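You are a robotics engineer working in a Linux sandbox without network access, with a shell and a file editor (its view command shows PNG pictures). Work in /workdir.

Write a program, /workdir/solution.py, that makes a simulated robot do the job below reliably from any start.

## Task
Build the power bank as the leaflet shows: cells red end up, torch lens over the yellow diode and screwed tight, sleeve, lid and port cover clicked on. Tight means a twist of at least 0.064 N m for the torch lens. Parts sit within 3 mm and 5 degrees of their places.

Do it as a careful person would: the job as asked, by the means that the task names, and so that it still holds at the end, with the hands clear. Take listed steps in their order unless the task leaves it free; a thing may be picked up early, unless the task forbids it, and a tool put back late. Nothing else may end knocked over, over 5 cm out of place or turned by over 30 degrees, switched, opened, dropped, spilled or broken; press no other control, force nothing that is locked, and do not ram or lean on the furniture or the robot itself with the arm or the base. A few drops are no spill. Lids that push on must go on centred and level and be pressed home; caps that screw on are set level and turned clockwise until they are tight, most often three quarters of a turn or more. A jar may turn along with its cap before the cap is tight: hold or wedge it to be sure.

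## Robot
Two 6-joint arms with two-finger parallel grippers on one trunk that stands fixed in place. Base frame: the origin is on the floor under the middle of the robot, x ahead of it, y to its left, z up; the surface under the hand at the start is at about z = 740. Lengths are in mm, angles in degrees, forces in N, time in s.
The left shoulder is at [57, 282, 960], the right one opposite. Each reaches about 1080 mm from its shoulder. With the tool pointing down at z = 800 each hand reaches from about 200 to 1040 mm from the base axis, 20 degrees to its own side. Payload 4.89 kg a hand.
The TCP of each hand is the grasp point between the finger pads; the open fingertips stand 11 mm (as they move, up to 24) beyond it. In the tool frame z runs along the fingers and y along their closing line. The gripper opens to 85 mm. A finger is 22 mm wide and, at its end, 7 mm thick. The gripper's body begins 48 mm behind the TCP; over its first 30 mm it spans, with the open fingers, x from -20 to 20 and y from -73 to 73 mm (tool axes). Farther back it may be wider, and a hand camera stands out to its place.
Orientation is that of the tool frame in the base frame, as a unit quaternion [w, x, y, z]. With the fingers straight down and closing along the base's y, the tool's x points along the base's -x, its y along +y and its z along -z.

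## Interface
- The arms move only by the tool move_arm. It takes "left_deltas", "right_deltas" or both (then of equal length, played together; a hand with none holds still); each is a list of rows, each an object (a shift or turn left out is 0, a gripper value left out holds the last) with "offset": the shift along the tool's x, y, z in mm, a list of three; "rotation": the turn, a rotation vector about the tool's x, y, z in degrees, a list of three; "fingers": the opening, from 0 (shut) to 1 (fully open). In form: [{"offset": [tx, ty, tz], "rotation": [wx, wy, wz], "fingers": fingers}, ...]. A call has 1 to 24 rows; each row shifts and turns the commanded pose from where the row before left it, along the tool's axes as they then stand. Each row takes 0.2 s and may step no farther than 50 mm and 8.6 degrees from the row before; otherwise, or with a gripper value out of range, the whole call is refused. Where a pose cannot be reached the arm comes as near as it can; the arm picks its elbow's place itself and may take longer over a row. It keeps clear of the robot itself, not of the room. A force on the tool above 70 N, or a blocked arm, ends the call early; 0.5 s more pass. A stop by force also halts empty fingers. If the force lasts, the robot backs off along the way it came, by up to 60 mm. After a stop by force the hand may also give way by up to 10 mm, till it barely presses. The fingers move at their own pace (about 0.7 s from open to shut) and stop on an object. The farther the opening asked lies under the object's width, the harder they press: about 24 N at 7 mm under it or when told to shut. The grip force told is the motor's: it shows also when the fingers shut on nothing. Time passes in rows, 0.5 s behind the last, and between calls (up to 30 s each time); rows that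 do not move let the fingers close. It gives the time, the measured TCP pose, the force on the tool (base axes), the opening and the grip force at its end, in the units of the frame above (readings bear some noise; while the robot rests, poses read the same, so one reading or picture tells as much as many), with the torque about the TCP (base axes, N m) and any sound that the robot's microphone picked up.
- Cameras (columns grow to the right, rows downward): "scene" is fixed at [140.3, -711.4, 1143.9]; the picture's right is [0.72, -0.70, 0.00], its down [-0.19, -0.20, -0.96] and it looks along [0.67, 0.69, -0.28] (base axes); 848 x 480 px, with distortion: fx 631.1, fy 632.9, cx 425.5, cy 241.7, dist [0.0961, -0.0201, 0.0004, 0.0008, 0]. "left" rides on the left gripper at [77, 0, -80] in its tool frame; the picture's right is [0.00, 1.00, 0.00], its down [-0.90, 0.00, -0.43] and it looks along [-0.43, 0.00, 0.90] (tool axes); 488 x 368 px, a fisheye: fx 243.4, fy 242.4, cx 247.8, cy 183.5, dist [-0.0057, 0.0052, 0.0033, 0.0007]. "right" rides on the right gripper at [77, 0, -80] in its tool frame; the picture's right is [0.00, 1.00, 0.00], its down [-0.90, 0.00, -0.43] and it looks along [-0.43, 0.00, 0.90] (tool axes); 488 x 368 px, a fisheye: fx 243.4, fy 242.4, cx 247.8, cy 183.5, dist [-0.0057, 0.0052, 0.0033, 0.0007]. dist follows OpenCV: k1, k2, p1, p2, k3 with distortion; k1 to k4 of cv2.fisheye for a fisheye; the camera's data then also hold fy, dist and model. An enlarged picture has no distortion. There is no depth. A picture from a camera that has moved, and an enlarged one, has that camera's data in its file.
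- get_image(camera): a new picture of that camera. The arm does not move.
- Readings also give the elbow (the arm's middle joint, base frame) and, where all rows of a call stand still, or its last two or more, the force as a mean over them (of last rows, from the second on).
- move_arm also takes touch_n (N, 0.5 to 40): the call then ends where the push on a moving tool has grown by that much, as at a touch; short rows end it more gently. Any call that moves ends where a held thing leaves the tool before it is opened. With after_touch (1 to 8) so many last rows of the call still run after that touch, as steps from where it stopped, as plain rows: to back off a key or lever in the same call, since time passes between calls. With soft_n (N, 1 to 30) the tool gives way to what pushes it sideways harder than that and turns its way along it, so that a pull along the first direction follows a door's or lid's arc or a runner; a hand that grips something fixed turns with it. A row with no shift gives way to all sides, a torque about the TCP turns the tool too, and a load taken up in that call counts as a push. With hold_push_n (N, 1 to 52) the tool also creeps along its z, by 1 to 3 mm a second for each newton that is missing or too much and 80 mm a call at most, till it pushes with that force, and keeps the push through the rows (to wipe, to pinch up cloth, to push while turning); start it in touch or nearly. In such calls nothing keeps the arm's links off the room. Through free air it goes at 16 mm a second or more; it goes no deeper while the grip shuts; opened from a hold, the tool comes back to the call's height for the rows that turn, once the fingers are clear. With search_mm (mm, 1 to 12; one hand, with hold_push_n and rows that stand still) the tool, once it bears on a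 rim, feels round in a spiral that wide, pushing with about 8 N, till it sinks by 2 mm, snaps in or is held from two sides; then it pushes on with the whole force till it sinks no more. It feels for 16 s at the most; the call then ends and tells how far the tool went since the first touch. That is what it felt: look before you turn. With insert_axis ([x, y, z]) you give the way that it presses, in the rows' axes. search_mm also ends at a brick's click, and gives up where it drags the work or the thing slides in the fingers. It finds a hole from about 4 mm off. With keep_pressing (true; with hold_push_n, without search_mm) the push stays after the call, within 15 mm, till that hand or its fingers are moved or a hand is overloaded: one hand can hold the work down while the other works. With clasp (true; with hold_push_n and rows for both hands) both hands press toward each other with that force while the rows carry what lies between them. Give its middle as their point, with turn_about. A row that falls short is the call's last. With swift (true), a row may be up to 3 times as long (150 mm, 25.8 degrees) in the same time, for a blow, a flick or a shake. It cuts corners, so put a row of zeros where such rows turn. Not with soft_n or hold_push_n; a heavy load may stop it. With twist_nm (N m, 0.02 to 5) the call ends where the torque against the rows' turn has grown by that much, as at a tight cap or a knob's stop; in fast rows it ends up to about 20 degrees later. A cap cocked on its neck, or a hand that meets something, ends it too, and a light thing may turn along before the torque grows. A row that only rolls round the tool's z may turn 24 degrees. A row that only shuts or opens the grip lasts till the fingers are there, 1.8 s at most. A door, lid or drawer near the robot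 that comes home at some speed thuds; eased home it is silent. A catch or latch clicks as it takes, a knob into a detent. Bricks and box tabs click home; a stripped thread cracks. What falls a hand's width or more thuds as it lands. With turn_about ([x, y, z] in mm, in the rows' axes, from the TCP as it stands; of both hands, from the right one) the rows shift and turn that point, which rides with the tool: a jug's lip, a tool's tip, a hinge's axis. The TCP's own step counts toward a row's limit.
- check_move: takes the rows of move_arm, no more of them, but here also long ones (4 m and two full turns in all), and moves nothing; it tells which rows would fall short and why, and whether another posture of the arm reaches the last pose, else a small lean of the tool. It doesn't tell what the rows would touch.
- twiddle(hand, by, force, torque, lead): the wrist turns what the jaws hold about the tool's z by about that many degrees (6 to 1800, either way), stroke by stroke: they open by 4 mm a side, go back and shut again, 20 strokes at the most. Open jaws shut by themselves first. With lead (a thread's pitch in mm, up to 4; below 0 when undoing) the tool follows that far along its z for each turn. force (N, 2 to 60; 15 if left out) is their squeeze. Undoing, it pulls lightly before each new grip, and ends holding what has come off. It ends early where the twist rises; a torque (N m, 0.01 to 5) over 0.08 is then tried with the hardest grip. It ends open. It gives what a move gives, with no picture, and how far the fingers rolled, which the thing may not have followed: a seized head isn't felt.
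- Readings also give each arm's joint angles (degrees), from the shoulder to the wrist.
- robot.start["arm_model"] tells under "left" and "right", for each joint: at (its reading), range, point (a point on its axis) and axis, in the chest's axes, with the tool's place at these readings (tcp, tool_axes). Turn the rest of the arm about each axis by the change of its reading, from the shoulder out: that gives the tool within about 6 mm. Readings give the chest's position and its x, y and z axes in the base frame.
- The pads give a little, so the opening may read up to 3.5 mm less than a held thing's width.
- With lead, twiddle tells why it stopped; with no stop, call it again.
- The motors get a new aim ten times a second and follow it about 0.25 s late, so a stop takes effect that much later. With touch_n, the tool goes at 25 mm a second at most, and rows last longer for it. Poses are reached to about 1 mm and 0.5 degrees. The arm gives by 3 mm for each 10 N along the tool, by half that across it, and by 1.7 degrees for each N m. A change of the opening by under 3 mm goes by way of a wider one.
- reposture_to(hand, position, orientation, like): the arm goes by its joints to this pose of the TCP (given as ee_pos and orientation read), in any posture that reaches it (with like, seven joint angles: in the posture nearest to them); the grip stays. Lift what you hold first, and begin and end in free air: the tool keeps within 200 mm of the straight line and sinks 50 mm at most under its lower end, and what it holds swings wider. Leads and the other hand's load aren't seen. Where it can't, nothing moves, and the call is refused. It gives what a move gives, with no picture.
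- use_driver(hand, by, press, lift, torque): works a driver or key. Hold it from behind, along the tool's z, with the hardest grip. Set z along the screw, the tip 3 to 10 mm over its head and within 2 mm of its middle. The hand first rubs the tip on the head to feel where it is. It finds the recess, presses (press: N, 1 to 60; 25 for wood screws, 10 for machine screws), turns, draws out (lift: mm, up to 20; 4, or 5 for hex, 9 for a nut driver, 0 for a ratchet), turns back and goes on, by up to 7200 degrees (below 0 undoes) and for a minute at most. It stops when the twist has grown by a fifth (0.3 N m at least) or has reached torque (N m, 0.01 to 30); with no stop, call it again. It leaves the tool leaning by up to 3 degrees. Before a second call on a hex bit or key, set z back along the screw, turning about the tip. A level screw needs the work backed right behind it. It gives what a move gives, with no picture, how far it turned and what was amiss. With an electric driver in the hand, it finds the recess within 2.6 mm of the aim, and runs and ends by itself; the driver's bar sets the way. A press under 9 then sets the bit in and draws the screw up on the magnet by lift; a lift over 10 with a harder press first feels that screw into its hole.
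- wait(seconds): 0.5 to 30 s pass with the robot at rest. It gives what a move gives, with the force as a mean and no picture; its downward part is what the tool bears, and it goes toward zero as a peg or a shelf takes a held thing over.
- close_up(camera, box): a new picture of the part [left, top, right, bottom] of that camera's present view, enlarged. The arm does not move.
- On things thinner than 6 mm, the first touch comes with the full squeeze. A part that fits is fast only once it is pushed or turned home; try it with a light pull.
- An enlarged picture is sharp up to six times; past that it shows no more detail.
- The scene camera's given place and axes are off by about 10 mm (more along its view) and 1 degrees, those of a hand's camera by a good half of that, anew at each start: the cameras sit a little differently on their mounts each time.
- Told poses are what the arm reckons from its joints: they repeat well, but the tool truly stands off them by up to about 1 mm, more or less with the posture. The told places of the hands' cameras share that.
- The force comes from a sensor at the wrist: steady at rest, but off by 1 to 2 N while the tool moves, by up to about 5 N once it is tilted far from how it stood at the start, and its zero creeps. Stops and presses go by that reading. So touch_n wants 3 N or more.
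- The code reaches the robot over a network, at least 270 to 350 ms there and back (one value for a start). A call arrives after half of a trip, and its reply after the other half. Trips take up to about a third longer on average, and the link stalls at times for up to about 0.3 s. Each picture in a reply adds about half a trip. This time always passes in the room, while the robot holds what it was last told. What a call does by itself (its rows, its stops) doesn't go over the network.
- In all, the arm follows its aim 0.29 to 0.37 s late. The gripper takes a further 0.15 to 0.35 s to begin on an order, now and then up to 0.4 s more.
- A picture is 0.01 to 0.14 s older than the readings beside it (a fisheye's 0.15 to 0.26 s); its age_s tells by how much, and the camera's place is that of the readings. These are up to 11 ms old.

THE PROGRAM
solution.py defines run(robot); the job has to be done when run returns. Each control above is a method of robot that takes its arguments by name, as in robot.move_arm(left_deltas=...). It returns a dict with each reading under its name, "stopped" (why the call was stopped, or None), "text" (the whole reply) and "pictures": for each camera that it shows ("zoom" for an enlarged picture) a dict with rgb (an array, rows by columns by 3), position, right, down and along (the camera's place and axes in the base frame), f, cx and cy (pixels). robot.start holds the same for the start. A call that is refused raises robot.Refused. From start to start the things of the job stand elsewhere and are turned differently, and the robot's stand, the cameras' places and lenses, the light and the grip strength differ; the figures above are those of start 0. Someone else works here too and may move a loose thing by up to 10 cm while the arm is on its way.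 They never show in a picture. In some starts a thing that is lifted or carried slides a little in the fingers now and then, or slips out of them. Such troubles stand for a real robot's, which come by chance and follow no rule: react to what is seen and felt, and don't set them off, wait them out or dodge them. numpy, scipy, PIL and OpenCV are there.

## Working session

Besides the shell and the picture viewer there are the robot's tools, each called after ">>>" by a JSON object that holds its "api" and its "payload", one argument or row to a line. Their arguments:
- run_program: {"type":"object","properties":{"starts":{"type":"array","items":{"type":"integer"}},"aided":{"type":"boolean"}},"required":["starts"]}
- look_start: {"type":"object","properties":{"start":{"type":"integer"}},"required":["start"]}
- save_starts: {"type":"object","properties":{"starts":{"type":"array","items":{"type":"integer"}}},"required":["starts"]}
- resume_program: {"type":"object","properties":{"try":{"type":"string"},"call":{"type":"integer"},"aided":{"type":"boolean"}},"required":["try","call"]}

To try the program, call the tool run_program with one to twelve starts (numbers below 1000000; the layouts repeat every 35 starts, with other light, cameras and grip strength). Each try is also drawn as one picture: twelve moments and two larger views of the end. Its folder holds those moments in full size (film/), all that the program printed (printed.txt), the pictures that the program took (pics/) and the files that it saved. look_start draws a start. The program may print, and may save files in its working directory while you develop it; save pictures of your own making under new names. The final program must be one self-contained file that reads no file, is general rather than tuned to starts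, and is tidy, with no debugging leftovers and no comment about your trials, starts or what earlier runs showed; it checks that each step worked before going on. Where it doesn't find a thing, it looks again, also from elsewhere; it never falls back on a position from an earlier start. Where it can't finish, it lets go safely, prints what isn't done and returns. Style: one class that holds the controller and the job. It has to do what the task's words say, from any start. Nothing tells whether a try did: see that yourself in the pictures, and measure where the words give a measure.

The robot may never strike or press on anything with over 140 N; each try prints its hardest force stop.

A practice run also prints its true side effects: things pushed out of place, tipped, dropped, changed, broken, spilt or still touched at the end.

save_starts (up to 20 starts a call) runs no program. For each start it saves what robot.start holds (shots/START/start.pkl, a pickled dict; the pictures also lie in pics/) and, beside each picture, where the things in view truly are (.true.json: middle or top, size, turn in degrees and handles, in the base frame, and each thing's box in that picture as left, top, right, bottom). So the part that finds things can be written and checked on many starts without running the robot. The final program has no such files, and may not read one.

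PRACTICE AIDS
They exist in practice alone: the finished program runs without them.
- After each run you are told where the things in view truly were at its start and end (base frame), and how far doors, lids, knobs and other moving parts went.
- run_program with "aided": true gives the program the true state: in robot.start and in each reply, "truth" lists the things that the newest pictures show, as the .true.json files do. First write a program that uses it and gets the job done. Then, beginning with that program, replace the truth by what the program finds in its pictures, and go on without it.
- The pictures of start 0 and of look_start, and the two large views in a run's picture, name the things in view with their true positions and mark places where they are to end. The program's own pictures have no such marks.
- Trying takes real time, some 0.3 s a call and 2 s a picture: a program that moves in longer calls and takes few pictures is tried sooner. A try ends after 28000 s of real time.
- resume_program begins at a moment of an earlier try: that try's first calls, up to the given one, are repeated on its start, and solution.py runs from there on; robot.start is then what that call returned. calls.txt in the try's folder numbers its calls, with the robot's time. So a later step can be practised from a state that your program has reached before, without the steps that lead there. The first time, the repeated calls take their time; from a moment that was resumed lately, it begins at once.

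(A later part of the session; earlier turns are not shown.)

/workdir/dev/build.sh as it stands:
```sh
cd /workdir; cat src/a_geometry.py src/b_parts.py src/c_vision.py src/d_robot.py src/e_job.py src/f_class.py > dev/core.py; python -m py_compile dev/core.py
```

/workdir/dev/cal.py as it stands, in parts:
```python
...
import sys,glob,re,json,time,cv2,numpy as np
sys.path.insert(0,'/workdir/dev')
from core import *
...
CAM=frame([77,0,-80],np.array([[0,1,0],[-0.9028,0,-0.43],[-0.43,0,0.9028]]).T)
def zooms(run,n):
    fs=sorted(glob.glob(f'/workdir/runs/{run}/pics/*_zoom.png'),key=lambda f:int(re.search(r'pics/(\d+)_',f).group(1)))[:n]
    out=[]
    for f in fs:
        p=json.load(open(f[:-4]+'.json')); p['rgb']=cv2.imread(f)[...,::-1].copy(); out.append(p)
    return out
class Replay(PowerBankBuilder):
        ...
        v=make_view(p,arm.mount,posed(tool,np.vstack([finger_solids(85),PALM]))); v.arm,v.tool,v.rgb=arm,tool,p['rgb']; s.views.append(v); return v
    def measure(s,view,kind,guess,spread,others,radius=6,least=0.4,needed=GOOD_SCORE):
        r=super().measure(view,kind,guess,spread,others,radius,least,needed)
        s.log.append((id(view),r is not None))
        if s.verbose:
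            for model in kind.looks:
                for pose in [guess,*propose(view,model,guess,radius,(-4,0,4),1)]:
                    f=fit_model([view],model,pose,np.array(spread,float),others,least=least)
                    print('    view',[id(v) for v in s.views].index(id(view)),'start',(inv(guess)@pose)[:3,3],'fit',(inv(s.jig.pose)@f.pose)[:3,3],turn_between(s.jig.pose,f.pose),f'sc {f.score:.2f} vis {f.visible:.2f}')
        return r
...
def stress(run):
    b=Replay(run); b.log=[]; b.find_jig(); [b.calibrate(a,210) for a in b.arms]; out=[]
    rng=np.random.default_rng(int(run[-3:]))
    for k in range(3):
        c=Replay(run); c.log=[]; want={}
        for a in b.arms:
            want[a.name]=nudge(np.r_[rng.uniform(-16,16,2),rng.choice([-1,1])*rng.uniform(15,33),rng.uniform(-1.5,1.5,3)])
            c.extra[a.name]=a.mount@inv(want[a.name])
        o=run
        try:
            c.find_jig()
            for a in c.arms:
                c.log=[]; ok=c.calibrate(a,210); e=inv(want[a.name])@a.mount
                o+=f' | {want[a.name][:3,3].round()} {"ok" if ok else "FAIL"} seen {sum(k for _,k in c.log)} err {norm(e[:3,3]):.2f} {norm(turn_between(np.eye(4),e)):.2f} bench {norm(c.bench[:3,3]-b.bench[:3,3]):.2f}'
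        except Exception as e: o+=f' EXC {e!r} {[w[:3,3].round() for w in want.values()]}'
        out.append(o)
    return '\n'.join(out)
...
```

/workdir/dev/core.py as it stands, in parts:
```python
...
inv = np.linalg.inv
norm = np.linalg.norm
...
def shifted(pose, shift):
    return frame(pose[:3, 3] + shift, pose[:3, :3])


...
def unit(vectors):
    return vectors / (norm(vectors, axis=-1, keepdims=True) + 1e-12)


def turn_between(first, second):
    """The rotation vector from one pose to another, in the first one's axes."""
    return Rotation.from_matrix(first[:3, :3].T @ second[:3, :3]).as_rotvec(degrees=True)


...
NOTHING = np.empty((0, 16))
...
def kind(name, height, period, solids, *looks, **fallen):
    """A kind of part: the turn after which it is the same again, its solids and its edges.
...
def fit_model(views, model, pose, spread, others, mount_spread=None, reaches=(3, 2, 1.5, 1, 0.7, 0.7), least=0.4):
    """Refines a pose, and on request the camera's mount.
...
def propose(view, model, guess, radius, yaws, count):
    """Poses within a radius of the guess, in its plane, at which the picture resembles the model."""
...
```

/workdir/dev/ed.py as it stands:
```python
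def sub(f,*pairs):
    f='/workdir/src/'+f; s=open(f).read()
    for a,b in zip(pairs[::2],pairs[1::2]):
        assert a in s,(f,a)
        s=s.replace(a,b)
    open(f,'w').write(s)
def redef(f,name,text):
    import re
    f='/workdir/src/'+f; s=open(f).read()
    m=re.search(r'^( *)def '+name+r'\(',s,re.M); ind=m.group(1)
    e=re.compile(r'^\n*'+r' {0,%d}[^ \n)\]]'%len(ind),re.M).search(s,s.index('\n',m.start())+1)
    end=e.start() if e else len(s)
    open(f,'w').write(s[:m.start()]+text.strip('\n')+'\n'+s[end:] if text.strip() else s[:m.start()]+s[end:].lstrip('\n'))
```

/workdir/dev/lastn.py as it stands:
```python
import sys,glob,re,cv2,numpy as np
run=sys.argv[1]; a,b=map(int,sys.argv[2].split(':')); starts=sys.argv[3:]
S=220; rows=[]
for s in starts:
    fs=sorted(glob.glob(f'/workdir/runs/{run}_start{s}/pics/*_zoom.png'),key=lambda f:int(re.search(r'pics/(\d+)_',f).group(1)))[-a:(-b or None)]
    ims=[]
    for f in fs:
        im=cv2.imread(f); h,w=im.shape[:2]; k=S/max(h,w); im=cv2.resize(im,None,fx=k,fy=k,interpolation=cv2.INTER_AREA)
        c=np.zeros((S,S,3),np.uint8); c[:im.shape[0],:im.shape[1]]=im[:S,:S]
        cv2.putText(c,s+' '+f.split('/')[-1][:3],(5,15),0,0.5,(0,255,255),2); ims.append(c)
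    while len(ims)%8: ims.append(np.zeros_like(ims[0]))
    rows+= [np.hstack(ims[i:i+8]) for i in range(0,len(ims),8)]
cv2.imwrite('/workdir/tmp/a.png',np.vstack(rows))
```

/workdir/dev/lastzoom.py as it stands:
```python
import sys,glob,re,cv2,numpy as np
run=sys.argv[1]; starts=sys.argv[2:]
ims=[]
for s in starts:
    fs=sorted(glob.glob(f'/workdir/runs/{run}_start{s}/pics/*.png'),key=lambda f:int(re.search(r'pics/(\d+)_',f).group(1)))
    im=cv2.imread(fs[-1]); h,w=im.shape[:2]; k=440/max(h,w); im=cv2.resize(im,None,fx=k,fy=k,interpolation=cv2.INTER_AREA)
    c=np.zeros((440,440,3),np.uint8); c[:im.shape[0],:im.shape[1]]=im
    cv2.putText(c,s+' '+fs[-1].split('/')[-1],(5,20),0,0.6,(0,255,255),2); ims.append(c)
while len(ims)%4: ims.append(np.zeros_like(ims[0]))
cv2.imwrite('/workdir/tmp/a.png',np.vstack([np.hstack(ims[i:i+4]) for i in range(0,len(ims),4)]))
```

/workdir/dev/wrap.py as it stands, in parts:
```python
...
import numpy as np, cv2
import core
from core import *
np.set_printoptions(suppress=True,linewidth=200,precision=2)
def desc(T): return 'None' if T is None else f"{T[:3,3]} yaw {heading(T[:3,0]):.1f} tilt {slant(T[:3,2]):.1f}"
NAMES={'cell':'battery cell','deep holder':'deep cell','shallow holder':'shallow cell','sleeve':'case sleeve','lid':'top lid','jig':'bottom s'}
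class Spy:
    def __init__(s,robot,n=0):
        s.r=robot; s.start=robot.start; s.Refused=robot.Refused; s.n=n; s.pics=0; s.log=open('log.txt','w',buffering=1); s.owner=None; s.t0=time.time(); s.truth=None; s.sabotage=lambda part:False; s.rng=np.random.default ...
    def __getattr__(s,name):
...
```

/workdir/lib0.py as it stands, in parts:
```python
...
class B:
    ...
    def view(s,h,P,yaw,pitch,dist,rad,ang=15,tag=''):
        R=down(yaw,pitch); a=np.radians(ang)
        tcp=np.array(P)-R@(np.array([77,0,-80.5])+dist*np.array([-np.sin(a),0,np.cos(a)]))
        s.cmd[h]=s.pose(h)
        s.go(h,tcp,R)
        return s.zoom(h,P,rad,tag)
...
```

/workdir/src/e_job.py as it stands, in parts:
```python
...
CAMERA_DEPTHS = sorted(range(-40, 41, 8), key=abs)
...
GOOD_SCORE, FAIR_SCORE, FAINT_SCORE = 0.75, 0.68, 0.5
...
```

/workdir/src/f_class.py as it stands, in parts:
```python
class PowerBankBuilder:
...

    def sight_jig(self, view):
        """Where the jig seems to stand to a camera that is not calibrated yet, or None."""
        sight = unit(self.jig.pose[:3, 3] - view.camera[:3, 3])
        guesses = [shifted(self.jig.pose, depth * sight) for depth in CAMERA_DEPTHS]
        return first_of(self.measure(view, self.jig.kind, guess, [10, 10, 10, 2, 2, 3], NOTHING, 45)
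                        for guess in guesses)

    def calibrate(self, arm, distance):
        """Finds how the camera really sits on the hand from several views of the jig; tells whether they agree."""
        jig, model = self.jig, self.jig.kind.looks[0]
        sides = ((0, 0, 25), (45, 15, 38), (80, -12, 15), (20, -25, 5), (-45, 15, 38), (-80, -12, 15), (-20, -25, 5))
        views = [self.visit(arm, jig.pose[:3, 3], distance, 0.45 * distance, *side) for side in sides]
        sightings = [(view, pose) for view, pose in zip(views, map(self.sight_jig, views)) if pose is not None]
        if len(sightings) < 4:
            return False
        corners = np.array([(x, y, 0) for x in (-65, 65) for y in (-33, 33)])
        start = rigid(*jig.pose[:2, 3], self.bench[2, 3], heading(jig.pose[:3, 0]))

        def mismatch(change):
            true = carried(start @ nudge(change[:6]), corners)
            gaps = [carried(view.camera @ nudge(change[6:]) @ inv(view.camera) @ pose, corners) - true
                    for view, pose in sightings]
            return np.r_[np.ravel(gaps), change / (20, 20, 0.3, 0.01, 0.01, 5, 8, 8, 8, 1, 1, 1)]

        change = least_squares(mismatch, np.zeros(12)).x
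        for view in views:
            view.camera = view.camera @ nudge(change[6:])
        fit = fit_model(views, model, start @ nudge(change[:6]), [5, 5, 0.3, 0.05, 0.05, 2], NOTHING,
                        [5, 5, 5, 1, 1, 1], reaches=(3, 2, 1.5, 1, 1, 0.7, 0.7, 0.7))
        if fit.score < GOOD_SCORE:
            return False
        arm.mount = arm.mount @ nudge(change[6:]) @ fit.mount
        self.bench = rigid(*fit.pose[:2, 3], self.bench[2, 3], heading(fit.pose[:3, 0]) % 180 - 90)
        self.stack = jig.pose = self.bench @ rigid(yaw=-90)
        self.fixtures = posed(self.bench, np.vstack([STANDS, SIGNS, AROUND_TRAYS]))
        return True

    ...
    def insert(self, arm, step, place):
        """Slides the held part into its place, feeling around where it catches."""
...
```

```bash
cd /workdir; cat > /tmp/errs.py <<'EOF'
import re,sys,numpy as np
t=open('/workdir/tmp/stress.txt').read()
e=np.array([float(x) for x in re.findall(r'ok seen \d err (\S+)',t)]); print(len(e),'fail',t.count('FAIL'),t.count('EXC'),np.percentile(e,[50,90,97,100]).round(2), (e>0.6).sum())
EOF
python /tmp/errs.py; python - <<'EOF'
import sys; sys.path.insert(0,'/workdir/dev')
from ed import *
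sub('f_class.py','''change = least_squares(mismatch, np.zeros(12)).x''','''change = least_squares(mismatch, least_squares(mismatch, np.zeros(12)).x, loss="cauchy").x''')
EOF
sh dev/build.sh; cd dev; time OMP_NUM_THREADS=1 python cal.py s $(cd ../runs; ls -d 059_* 060_* 061_*) > ../tmp/stress.txt; python /tmp/errs.py; grep -E "FAIL|EXC|err [1-9]|err 0.[6-9]" ../tmp/stress.txt
```

```text
213 fail 3 0 [ 0.11  0.84  1.62 11.09] 33
216 fail 0 0 [0.07 0.52 1.49 5.89] 20
059_start204 | [  1.  10. -19.] ok seen 7 err 0.04 0.01 bench 0.45 | [-7. 15. 29.] ok seen 7 err 1.98 0.14 bench 0.14
059_start204 | [ -9. -10.  25.] ok seen 7 err 0.14 0.04 bench 0.46 | [ -0.   3. -27.] ok seen 7 err 1.93 0.14 bench 0.15
059_start204 | [ -2.   6. -28.] ok seen 7 err 0.10 0.03 bench 0.45 | [ -2.  16. -26.] ok seen 7 err 0.94 0.06 bench 0.06
059_start205 | [ 13.  -9. -18.] ok seen 7 err 0.09 0.01 bench 0.48 | [-13.  -4.  32.] ok seen 7 err 1.08 0.03 bench 0.09
059_start205 | [ -1.  14. -15.] ok seen 7 err 0.07 0.02 bench 0.49 | [ 14.   7. -27.] ok seen 7 err 1.06 0.03 bench 0.08
059_start207 | [  1. -14. -15.] ok seen 7 err 0.10 0.03 bench 0.13 | [ -5. -14. -23.] ok seen 7 err 1.43 0.12 bench 0.07
059_start207 | [ 14. -11.  16.] ok seen 7 err 0.11 0.02 bench 0.13 | [  7.  13. -31.] ok seen 7 err 1.44 0.13 bench 0.07
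059_start208 | [-8. 14. 29.] ok seen 7 err 0.05 0.01 bench 0.05 | [-15.  14.  27.] ok seen 6 err 2.65 0.22 bench 0.15
059_start209 | [ -7.   3. -15.] ok seen 7 err 0.02 0.00 bench 0.94 | [  7. -12.  21.] ok seen 6 err 1.32 0.09 bench 0.06
059_start209 | [ -6.  14. -29.] ok seen 7 err 0.04 0.01 bench 0.95 | [-12.   1. -19.] ok seen 6 err 1.32 0.09 bench 0.05
059_start209 | [14.  4. 28.] ok seen 7 err 0.08 0.01 bench 0.94 | [ 4. -6. 28.] ok seen 6 err 1.43 0.10 bench 0.06
060_start216 | [  4.  14. -18.] ok seen 7 err 0.01 0.01 bench 0.96 | [-4. -7. 18.] ok seen 7 err 1.23 0.06 bench 0.08
060_start217 | [11.  7. 27.] ok seen 7 err 1.22 0.12 bench 0.69 | [ 7. 13. 15.] ok seen 7 err 0.01 0.01 bench 0.00
060_start222 | [ -4.   7. -31.] ok seen 7 err 0.62 0.11 bench 1.16 | [ 1.  2. 24.] ok seen 7 err 0.17 0.05 bench 0.02
060_start222 | [-13.  -1. -28.] ok seen 7 err 0.02 0.01 bench 1.18 | [ 8. -1. 28.] ok seen 7 err 0.88 0.10 bench 0.11
060_start223 | [12. -3. 21.] ok seen 7 err 0.08 0.01 bench 0.33 | [ 5. -5. 29.] ok seen 7 err 0.93 0.06 bench 0.05
061_start226 | [ 6.  1. 17.] ok seen 7 err 0.06 0.01 bench 0.63 | [ 15.   4. -22.] ok seen 7 err 1.54 0.05 bench 0.23
061_start235 | [ -0. -14. -17.] ok seen 7 err 0.02 0.00 bench 0.34 | [ -5.   4. -29.] ok seen 6 err 5.89 0.45 bench 0.36
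061_start235 | [-10.   9. -20.] ok seen 7 err 0.05 0.01 bench 0.34 | [13. -8. 16.] ok seen 5 err 5.84 0.45 bench 0.37
061_start235 | [-1. -8. 25.] ok seen 7 err 0.05 0.01 bench 0.34 | [ -7.  11. -29.] ok seen 5 err 5.89 0.46 bench 0.36
real	2m57.760s
user	5m43.450s
sys	0m1.596s
```

```bash
cd /workdir; python - <<'EOF'
import sys; sys.path.insert(0,'/workdir/dev')
from ed import *
redef('f_class.py','sight_jig','''
    def sight_jig(self, view):
        """Where the jig seems to stand to a camera that is not calibrated yet, or None."""
        model, sight = self.jig.kind.looks[0], unit(self.jig.pose[:3, 3] - view.camera[:3, 3])
        fits = [fit_model([view], model, pose, [10, 10, 10, 2, 2, 3], NOTHING) for depth in CAMERA_DEPTHS
                for pose in propose(view, model, shifted(self.jig.pose, depth * sight), 45, (-4, 0, 4), 1)]
        best = max(fits, key=merit, default=None)
        return best.pose if best and best.score > GOOD_SCORE else None
''')
s=open('/workdir/dev/cal.py').read()
s=s.replace("    def measure(s,","""    def sight_jig(s,view):
        r=super().sight_jig(view); s.log.append((id(view),r is not None))
        if s.verbose: print('   ',r is not None and ((inv(s.jig.pose)@r)[:3,3],turn_between(s.jig.pose,r),fit_model([view],s.jig.kind.looks[0],r,[1e-3]*6,NOTHING).score))
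        return r
    def measure(s,""")
s=s.replace("for k in range(3):","for k in range(2):")
open('/workdir/dev/cal.py','w').write(s)
EOF
sh dev/build.sh; cd dev; OMP_NUM_THREADS=1 python cal.py 061_start235 v; time OMP_NUM_THREADS=1 python cal.py s $(cd ../runs; ls -d 059_* 060_* 061_*) > ../tmp/stress.txt; python /tmp/errs.py; grep -E "FAIL|EXC|err [1-9]|err 0.[4-9]" ../tmp/stress.txt
```

```text
    (array([0.46, 1.51, 2.91]), array([-0.21,  0.05, -0.03]), np.float64(0.9868421052631579))
    (array([-1.36,  4.91,  2.75]), array([-0.06, -0.09,  0.06]), np.float64(1.0))
    (array([-1.35,  6.01,  3.12]), array([0.01, 0.03, 0.02]), np.float64(1.0))
    (array([1.46, 1.5 , 3.68]), array([-0.18,  0.  , -0.07]), np.float64(1.0))
    (array([-0.77, -0.24,  2.91]), array([ 0.59, -0.17,  0.15]), np.float64(0.8552631578947368))
    (array([-4.49, -3.07,  2.37]), array([ 0.1 ,  0.05, -0.01]), np.float64(1.0))
    (array([ 0.01, -1.36,  3.57]), array([-0.36,  0.06, -0.05]), np.float64(1.0))
    (array([-1.03, -4.84,  7.64]), array([-0.25,  0.99,  0.87]), np.float64(1.0))
    (array([ -5.21,  24.45, -27.82]), array([-1.14, -0.48, -0.43]), np.float64(0.888157894736842))
    (array([ 5.22, -1.94,  8.42]), array([-0.18, -0.55,  0.71]), np.float64(1.0))
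    (array([ 0.82, -9.06,  7.33]), array([-0.71,  0.22,  0.71]), np.float64(1.0))
    (array([ 0.21, -0.85,  5.18]), array([-1.45,  1.96, -0.04]), np.float64(1.0))
    (array([-8.24, -0.4 ,  8.34]), array([0.25, 0.99, 0.7 ]), np.float64(1.0))
    (array([-4.37, -7.48,  6.67]), array([-0.8 ,  0.76,  0.64]), np.float64(1.0))
061_start235 | right seen 7 tries 7 mount [-3.82  0.57 -4.19] [ 0.19  0.03 -0.02] bench [ 864.59 -144.7 ] | left seen 7 tries 7 mount [ 4.14 -3.14  9.62] [-0.85 -0.35  0.53] bench [ 864.35 -144.04]
143 fail 1 0 [0.05 0.12 0.17 4.99] 2
059_start202 | [ -5.  -2. -27.] ok seen 7 err 0.04 0.01 bench 0.69 | [11. -9. 31.] FAIL seen 5 err 34.51 1.00 bench 0.69
060_start212 | [  2.  -7. -29.] ok seen 7 err 0.04 0.01 bench 0.97 | [  4.  -8. -28.] ok seen 7 err 4.88 0.43 bench 0.51
060_start212 | [  2. -10. -24.] ok seen 7 err 0.05 0.01 bench 0.98 | [-6. -6. 23.] ok seen 5 err 4.99 0.44 bench 0.52
061_start227 | [-0. -0. 22.] ok seen 7 err 0.48 0.05 bench 1.84 | [ 15. -12. -18.] ok seen 7 err 0.04 0.01 bench 0.00
real	5m5.020s
user	9m57.708s
sys	0m1.459s
```

```bash
cd /workdir/dev; sed -i 's/fit_model(\[view\],s.jig.kind.looks\[0\],r,\[1e-3\]\*6,NOTHING).score))/(lambda f:(round(f.score,2),round(f.visible,2)))(fit_model([view],s.jig.kind.looks[0],r,[1e-3]*6,NOTHING))))/' cal.py; OMP_NUM_THREADS=1 python cal.py 060_start212 061_start235 059_start202 v | grep -v "^ *(array(\[ *-\?[0-9]\.[0-9]*, *-\?[0-9]\.[0-9]*, *-\?[0-9]\.[0-9 ]*\]).*(1.0), np.float64(1.0)"; cd ..; python dev/lastn.py 060 1000:0 212 >/dev/null; python - <<'EOF'
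import cv2
im=cv2.imread('/workdir/tmp/a.png'); cv2.imwrite('/workdir/tmp/a.png',im[:440])
EOF
```

```text
    (array([-3.3 ,  2.67,  0.21]), array([-1.39,  0.01,  0.17]), (np.float64(1.0), np.float64(1.0)))
    (array([-0.16, -4.78,  1.73]), array([-1.56, -0.63,  0.11]), (np.float64(0.96), np.float64(0.96)))
    (array([ -1.53,  14.29, -20.12]), array([ 0.96,  0.57, -0.14]), (np.float64(0.79), np.float64(0.36)))
    (array([  5.74,   0.07, -11.48]), array([ 0.29, -0.23,  0.16]), (np.float64(0.92), np.float64(0.51)))
060_start212 | right seen 7 tries 7 mount [-3.06 -0.26  4.63] [ 0.13 -0.58  0.3 ] bench [ 864.7  -144.97] | left seen 7 tries 7 mount [ 0.3  -5.99 -7.25] [-0.55  0.06  0.23] bench [ 863.93 -145.57]
    (array([0.46, 1.51, 2.91]), array([-0.21,  0.05, -0.03]), (np.float64(0.99), np.float64(1.0)))
    (array([1.46, 1.5 , 3.68]), array([-0.18,  0.  , -0.07]), (np.float64(1.0), np.float64(1.0)))
    (array([-0.77, -0.24,  2.91]), array([ 0.59, -0.17,  0.15]), (np.float64(0.86), np.float64(1.0)))
    (array([ -5.21,  24.45, -27.82]), array([-1.14, -0.48, -0.43]), (np.float64(0.89), np.float64(0.39)))
    (array([ 0.21, -0.85,  5.18]), array([-1.45,  1.96, -0.04]), (np.float64(1.0), np.float64(0.5)))
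    (array([-8.24, -0.4 ,  8.34]), array([0.25, 0.99, 0.7 ]), (np.float64(1.0), np.float64(1.0)))
061_start235 | right seen 7 tries 7 mount [-3.82  0.57 -4.19] [ 0.19  0.03 -0.02] bench [ 864.59 -144.7 ] | left seen 7 tries 7 mount [ 4.14 -3.14  9.62] [-0.85 -0.35  0.53] bench [ 864.35 -144.04]
    (array([ 0.14, -1.8 , -0.13]), array([0.72, 0.01, 0.05]), (np.float64(0.87), np.float64(1.0)))
    (array([-8.33,  0.6 , -0.71]), array([-1.31, -0.02,  0.24]), (np.float64(1.0), np.float64(1.0)))
    (array([-5.14,  4.89, -2.93]), array([-0.32, -0.86,  0.58]), (np.float64(0.99), np.float64(1.0)))
    (array([-0.93, -8.25,  0.45]), array([-1.39, -0.15,  0.2 ]), (np.float64(0.98), np.float64(0.83)))
    (array([ 2.04, -5.6 , -0.72]), array([-1.2 , -0.01,  0.17]), (np.float64(1.0), np.float64(1.0)))
    (array([  3.03,   7.58, -10.73]), array([-1.93, -0.68, -1.13]), (np.float64(0.91), np.float64(1.0)))
    False
    (array([-5.06,  2.99, -7.78]), array([ 0.35,  0.36, -0.08]), (np.float64(0.93), np.float64(1.0)))
    (array([ 0.96,  6.55, -5.79]), array([0.55, 0.44, 0.12]), (np.float64(0.97), np.float64(1.0)))
    False
    (array([ 5.5 , -2.09, -6.82]), array([ 0.08, -0.47, -0.12]), (np.float64(1.0), np.float64(1.0)))
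    (array([ 6.76,  5.97, -7.75]), array([-0.38, -0.52, -0.41]), (np.float64(0.99), np.float64(1.0)))
059_start202 | right seen 7 tries 7 mount [-4.14 -5.94 15.66] [ 0.11 -0.13 -0.03] bench [ 915.37 -144.53] | left seen 5 tries 7 mount [ 0.59  0.56 -9.16] [ 0.2  -0.36 -0.07] bench [ 914.69 -144.6 ]
```

View /workdir/tmp/a.png

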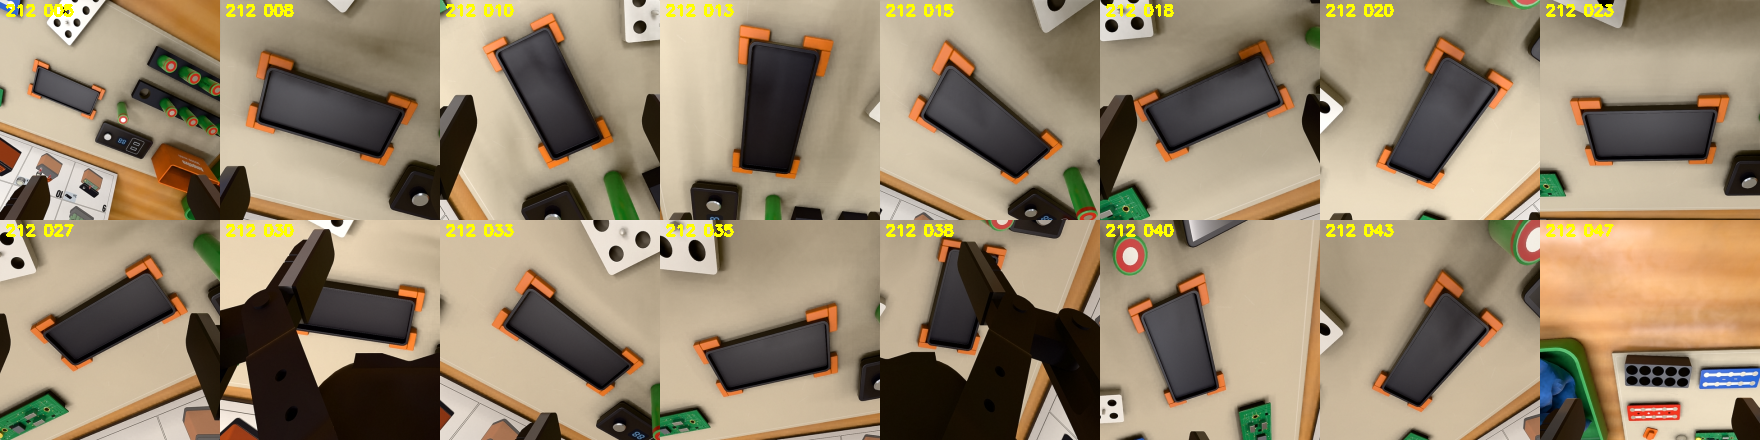

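```bash
cd /workdir; python - <<'EOF'
import sys; sys.path.insert(0,'/workdir/dev')
from ed import *
sub('f_class.py','''best.score > GOOD_SCORE else None

    def calibrate''','''min(best.score, best.visible) > GOOD_SCORE else None

    def calibrate''','''or None."""
        model, sight''','''if it sees most of it."""
        model, sight''')
s=open('/workdir/dev/cal.py').read()
s=s.replace("def zooms(","""import core
_fm=core.fit_model; LAST=[0]
def fm(views,*a,**k):
    f=_fm(views,*a,**k)
    if len(views)>1: LAST[0]=f.score
    return f
core.fit_model=fm
def zooms(""")
s=s.replace("""bench {norm(c.bench[:3,3]-b.bench[:3,3]):.2f}'""","""bench {norm(c.bench[:3,3]-b.bench[:3,3]):.2f} score {LAST[0]:.2f}'""")
open('/workdir/dev/cal.py','w').write(s)
EOF
sh dev/build.sh; cd dev;  time OMP_NUM_THREADS=1 python cal.py s $(cd ../runs; ls -d 059_* 060_* 061_*) > ../tmp/stress.txt; python /tmp/errs.py; grep -E "FAIL|EXC|err [1-9]|err 0.[4-9]" ../tmp/stress.txt; grep -o "score [0-9.]*" ../tmp/stress.txt | sort | uniq -c | tr '\n' ' '; grep -o "seen [0-9]" ../tmp/stress.txt | sort | uniq -c
```

```text
144 fail 0 0 [0.05 0.11 0.13 0.29] 0
      2 score 0.89       4 score 0.92       7 score 0.93       8 score 0.94       8 score 0.95      11 score 0.96      25 score 0.97      25 score 0.98      36 score 0.99      18 score 1.00       8 seen 4
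     45 seen 5
     20 seen 6
     71 seen 7
real	5m15.145s
user	10m7.116s
sys	0m1.433s
```

```bash
cd /workdir; python dev/lastzoom.py 061 224 225 227 228 229 230 231 232 233 234 235; cp tmp/a.png tmp/b.png; python dev/lastn.py 061 28:4 233 234
```

```text
(no output)
```

View /workdir/tmp/b.png

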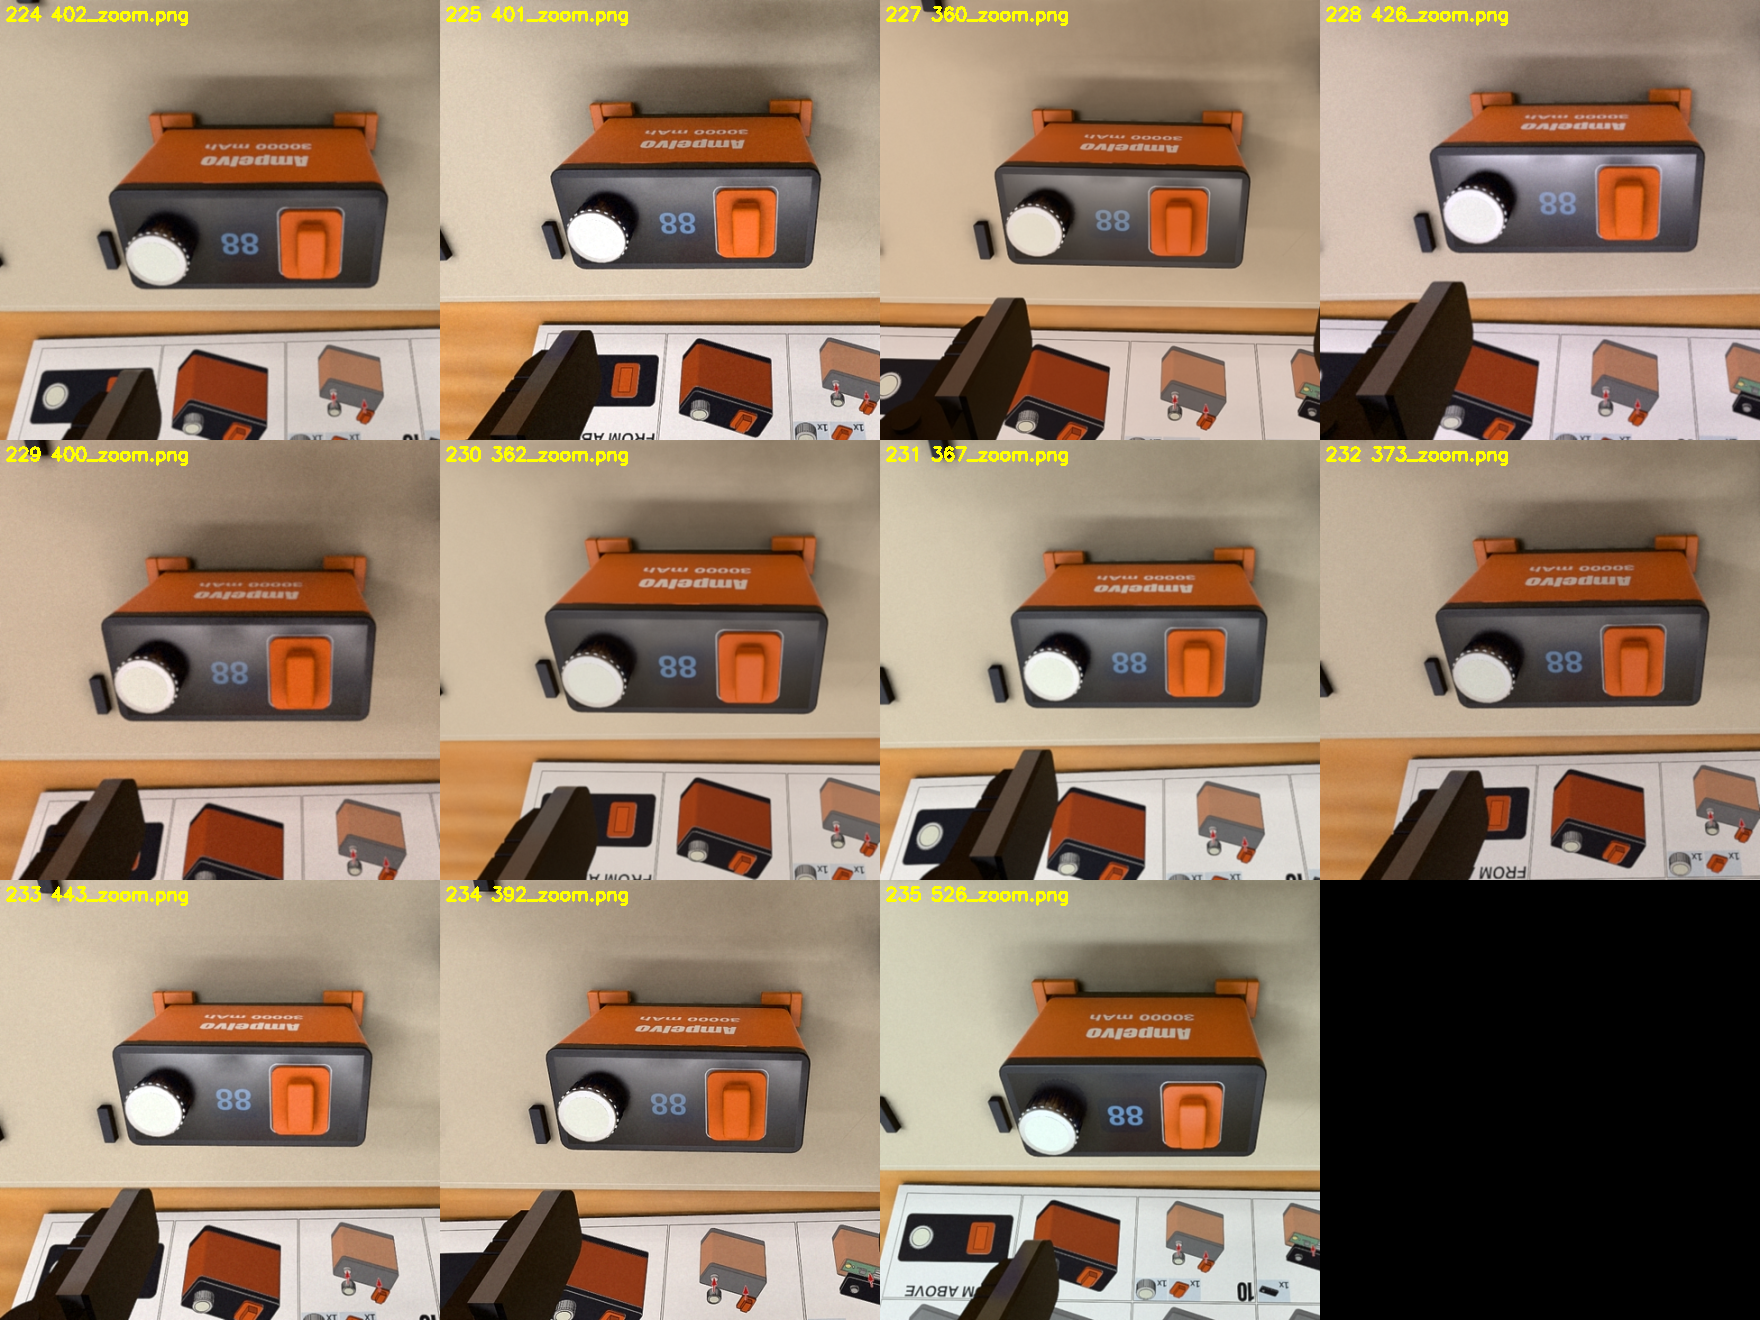

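View /workdir/tmp/a.png

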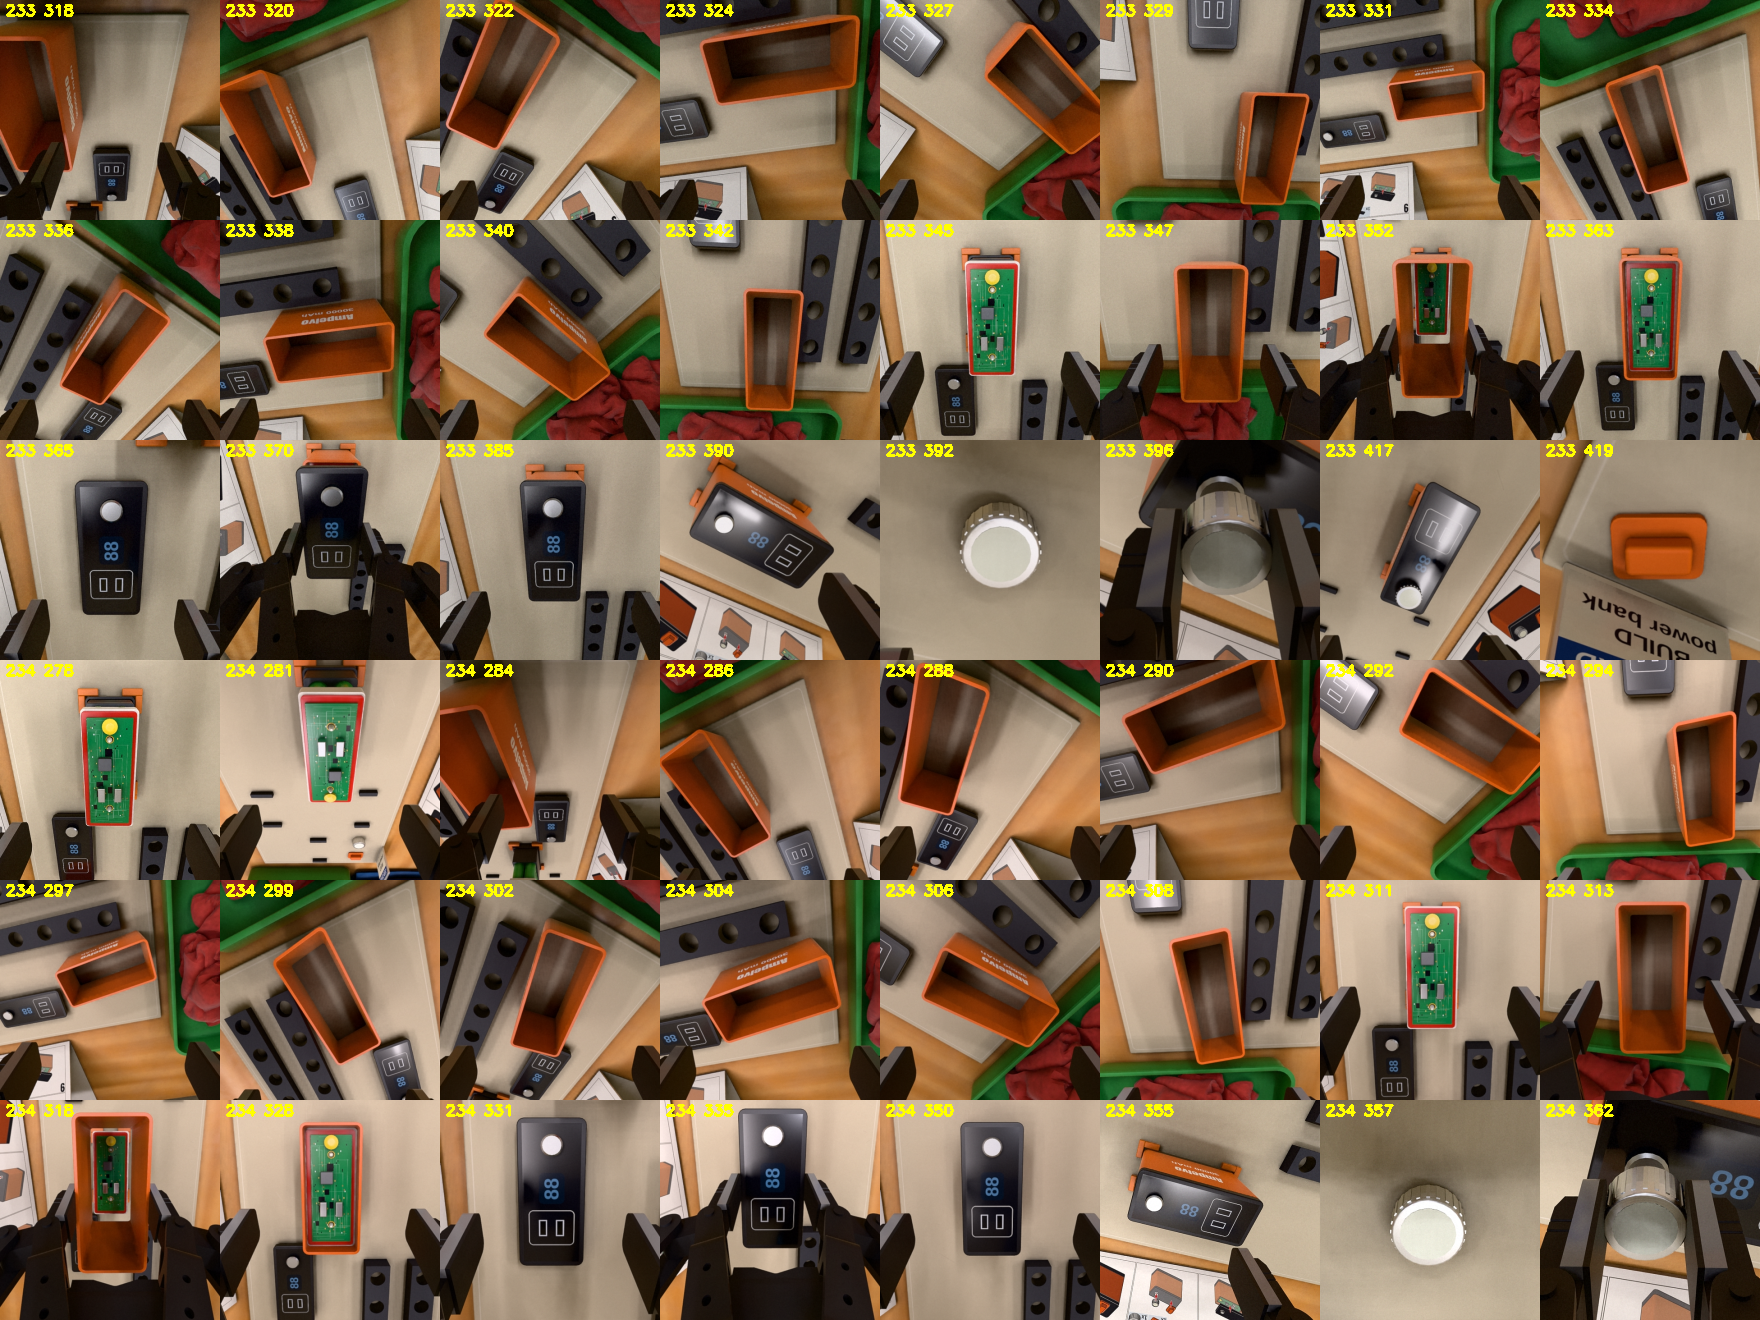

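```bash
cd /workdir; sh dev/build.sh; awk 'length>120' dev/core.py; cp dev/core.py solution.py; cp solution.py tmp/solution_062.py; rm -rf tmp/src_062; cp -r src tmp/src_062; diff tmp/solution_059.py solution.py
```

```text
694a695,698
> # By how much things may seem farther away than they are, as long as a camera is not calibrated
> 
> CAMERA_DEPTHS = sorted(range(-40, 41, 8), key=abs)
> 
955c959
<         ray = carried(inv(tool @ arm.camera), point)
---
>         ray = carried(inv(tool @ arm.camera @ arm.mount), point)
1018,1021c1022,1026
<             for fit in self.detect(view, kind, guess, 160, NOTHING):
<                 self.jig = Record(kind=kind, pose=fit.pose, fitted=True)
<                 self.parts.append(self.jig)
<                 return
---
>             for depth in CAMERA_DEPTHS:
>                 for fit in self.detect(view, kind, shifted(guess, depth * UP), 160, NOTHING):
>                     self.jig = Record(kind=kind, pose=fit.pose, fitted=True)
>                     self.parts.append(self.jig)
>                     return
1024,1025c1029,1038
<     def calibrate(self, arm):
<         """Finds how the camera really sits on the hand from several views of the jig."""
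---
>     def sight_jig(self, view):
>         """Where the jig seems to stand to a camera that is not calibrated yet, if it sees most of it."""
>         model, sight = self.jig.kind.looks[0], unit(self.jig.pose[:3, 3] - view.camera[:3, 3])
>         fits = [fit_model([view], model, pose, [10, 10, 10, 2, 2, 3], NOTHING) for depth in CAMERA_DEPTHS
>                 for pose in propose(view, model, shifted(self.jig.pose, depth * sight), 45, (-4, 0, 4), 1)]
>         best = max(fits, key=merit, default=None)
>         return best.pose if best and min(best.score, best.visible) > GOOD_SCORE else None
> 
>     def calibrate(self, arm, distance):
>         """Finds how the camera really sits on the hand from several views of the jig; tells whether they agree."""
1028,1037c1041,1042
<         views = [self.visit(arm, jig.pose[:3, 3], 210, 90, *side) for side in sides]
<         sightings = []
<         for view in views:
<             sight = unit(jig.pose[:3, 3] - view.camera[:3, 3])
<             for depth in (0, 8, -8):
<                 guess = shifted(jig.pose, depth * sight)
<                 pose = self.measure(view, jig.kind, guess, [10, 10, 10, 2, 2, 3], NOTHING, 30)
<                 if pose is not None:
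<                     sightings.append((view, pose))
<                     break
---
>         views = [self.visit(arm, jig.pose[:3, 3], distance, 0.45 * distance, *side) for side in sides]
>         sightings = [(view, pose) for view, pose in zip(views, map(self.sight_jig, views)) if pose is not None]
1039c1044
<             raise RuntimeError(f"the {arm.name} camera does not see the jig")
---
>             return False
1049c1054
<         change = least_squares(mismatch, np.zeros(12)).x
---
>         change = least_squares(mismatch, least_squares(mismatch, np.zeros(12)).x, loss="cauchy").x
1055c1060
<             raise RuntimeError(f"the {arm.name} camera could not be calibrated")
---
>             return False
1059a1065
>         return True
1601c1607,1608
<             self.calibrate(arm)
---
>             if not any(self.calibrate(arm, distance) for distance in (210, 260, 310)):
>                 raise RuntimeError(f"the {arm.name} camera could not be calibrated")
```

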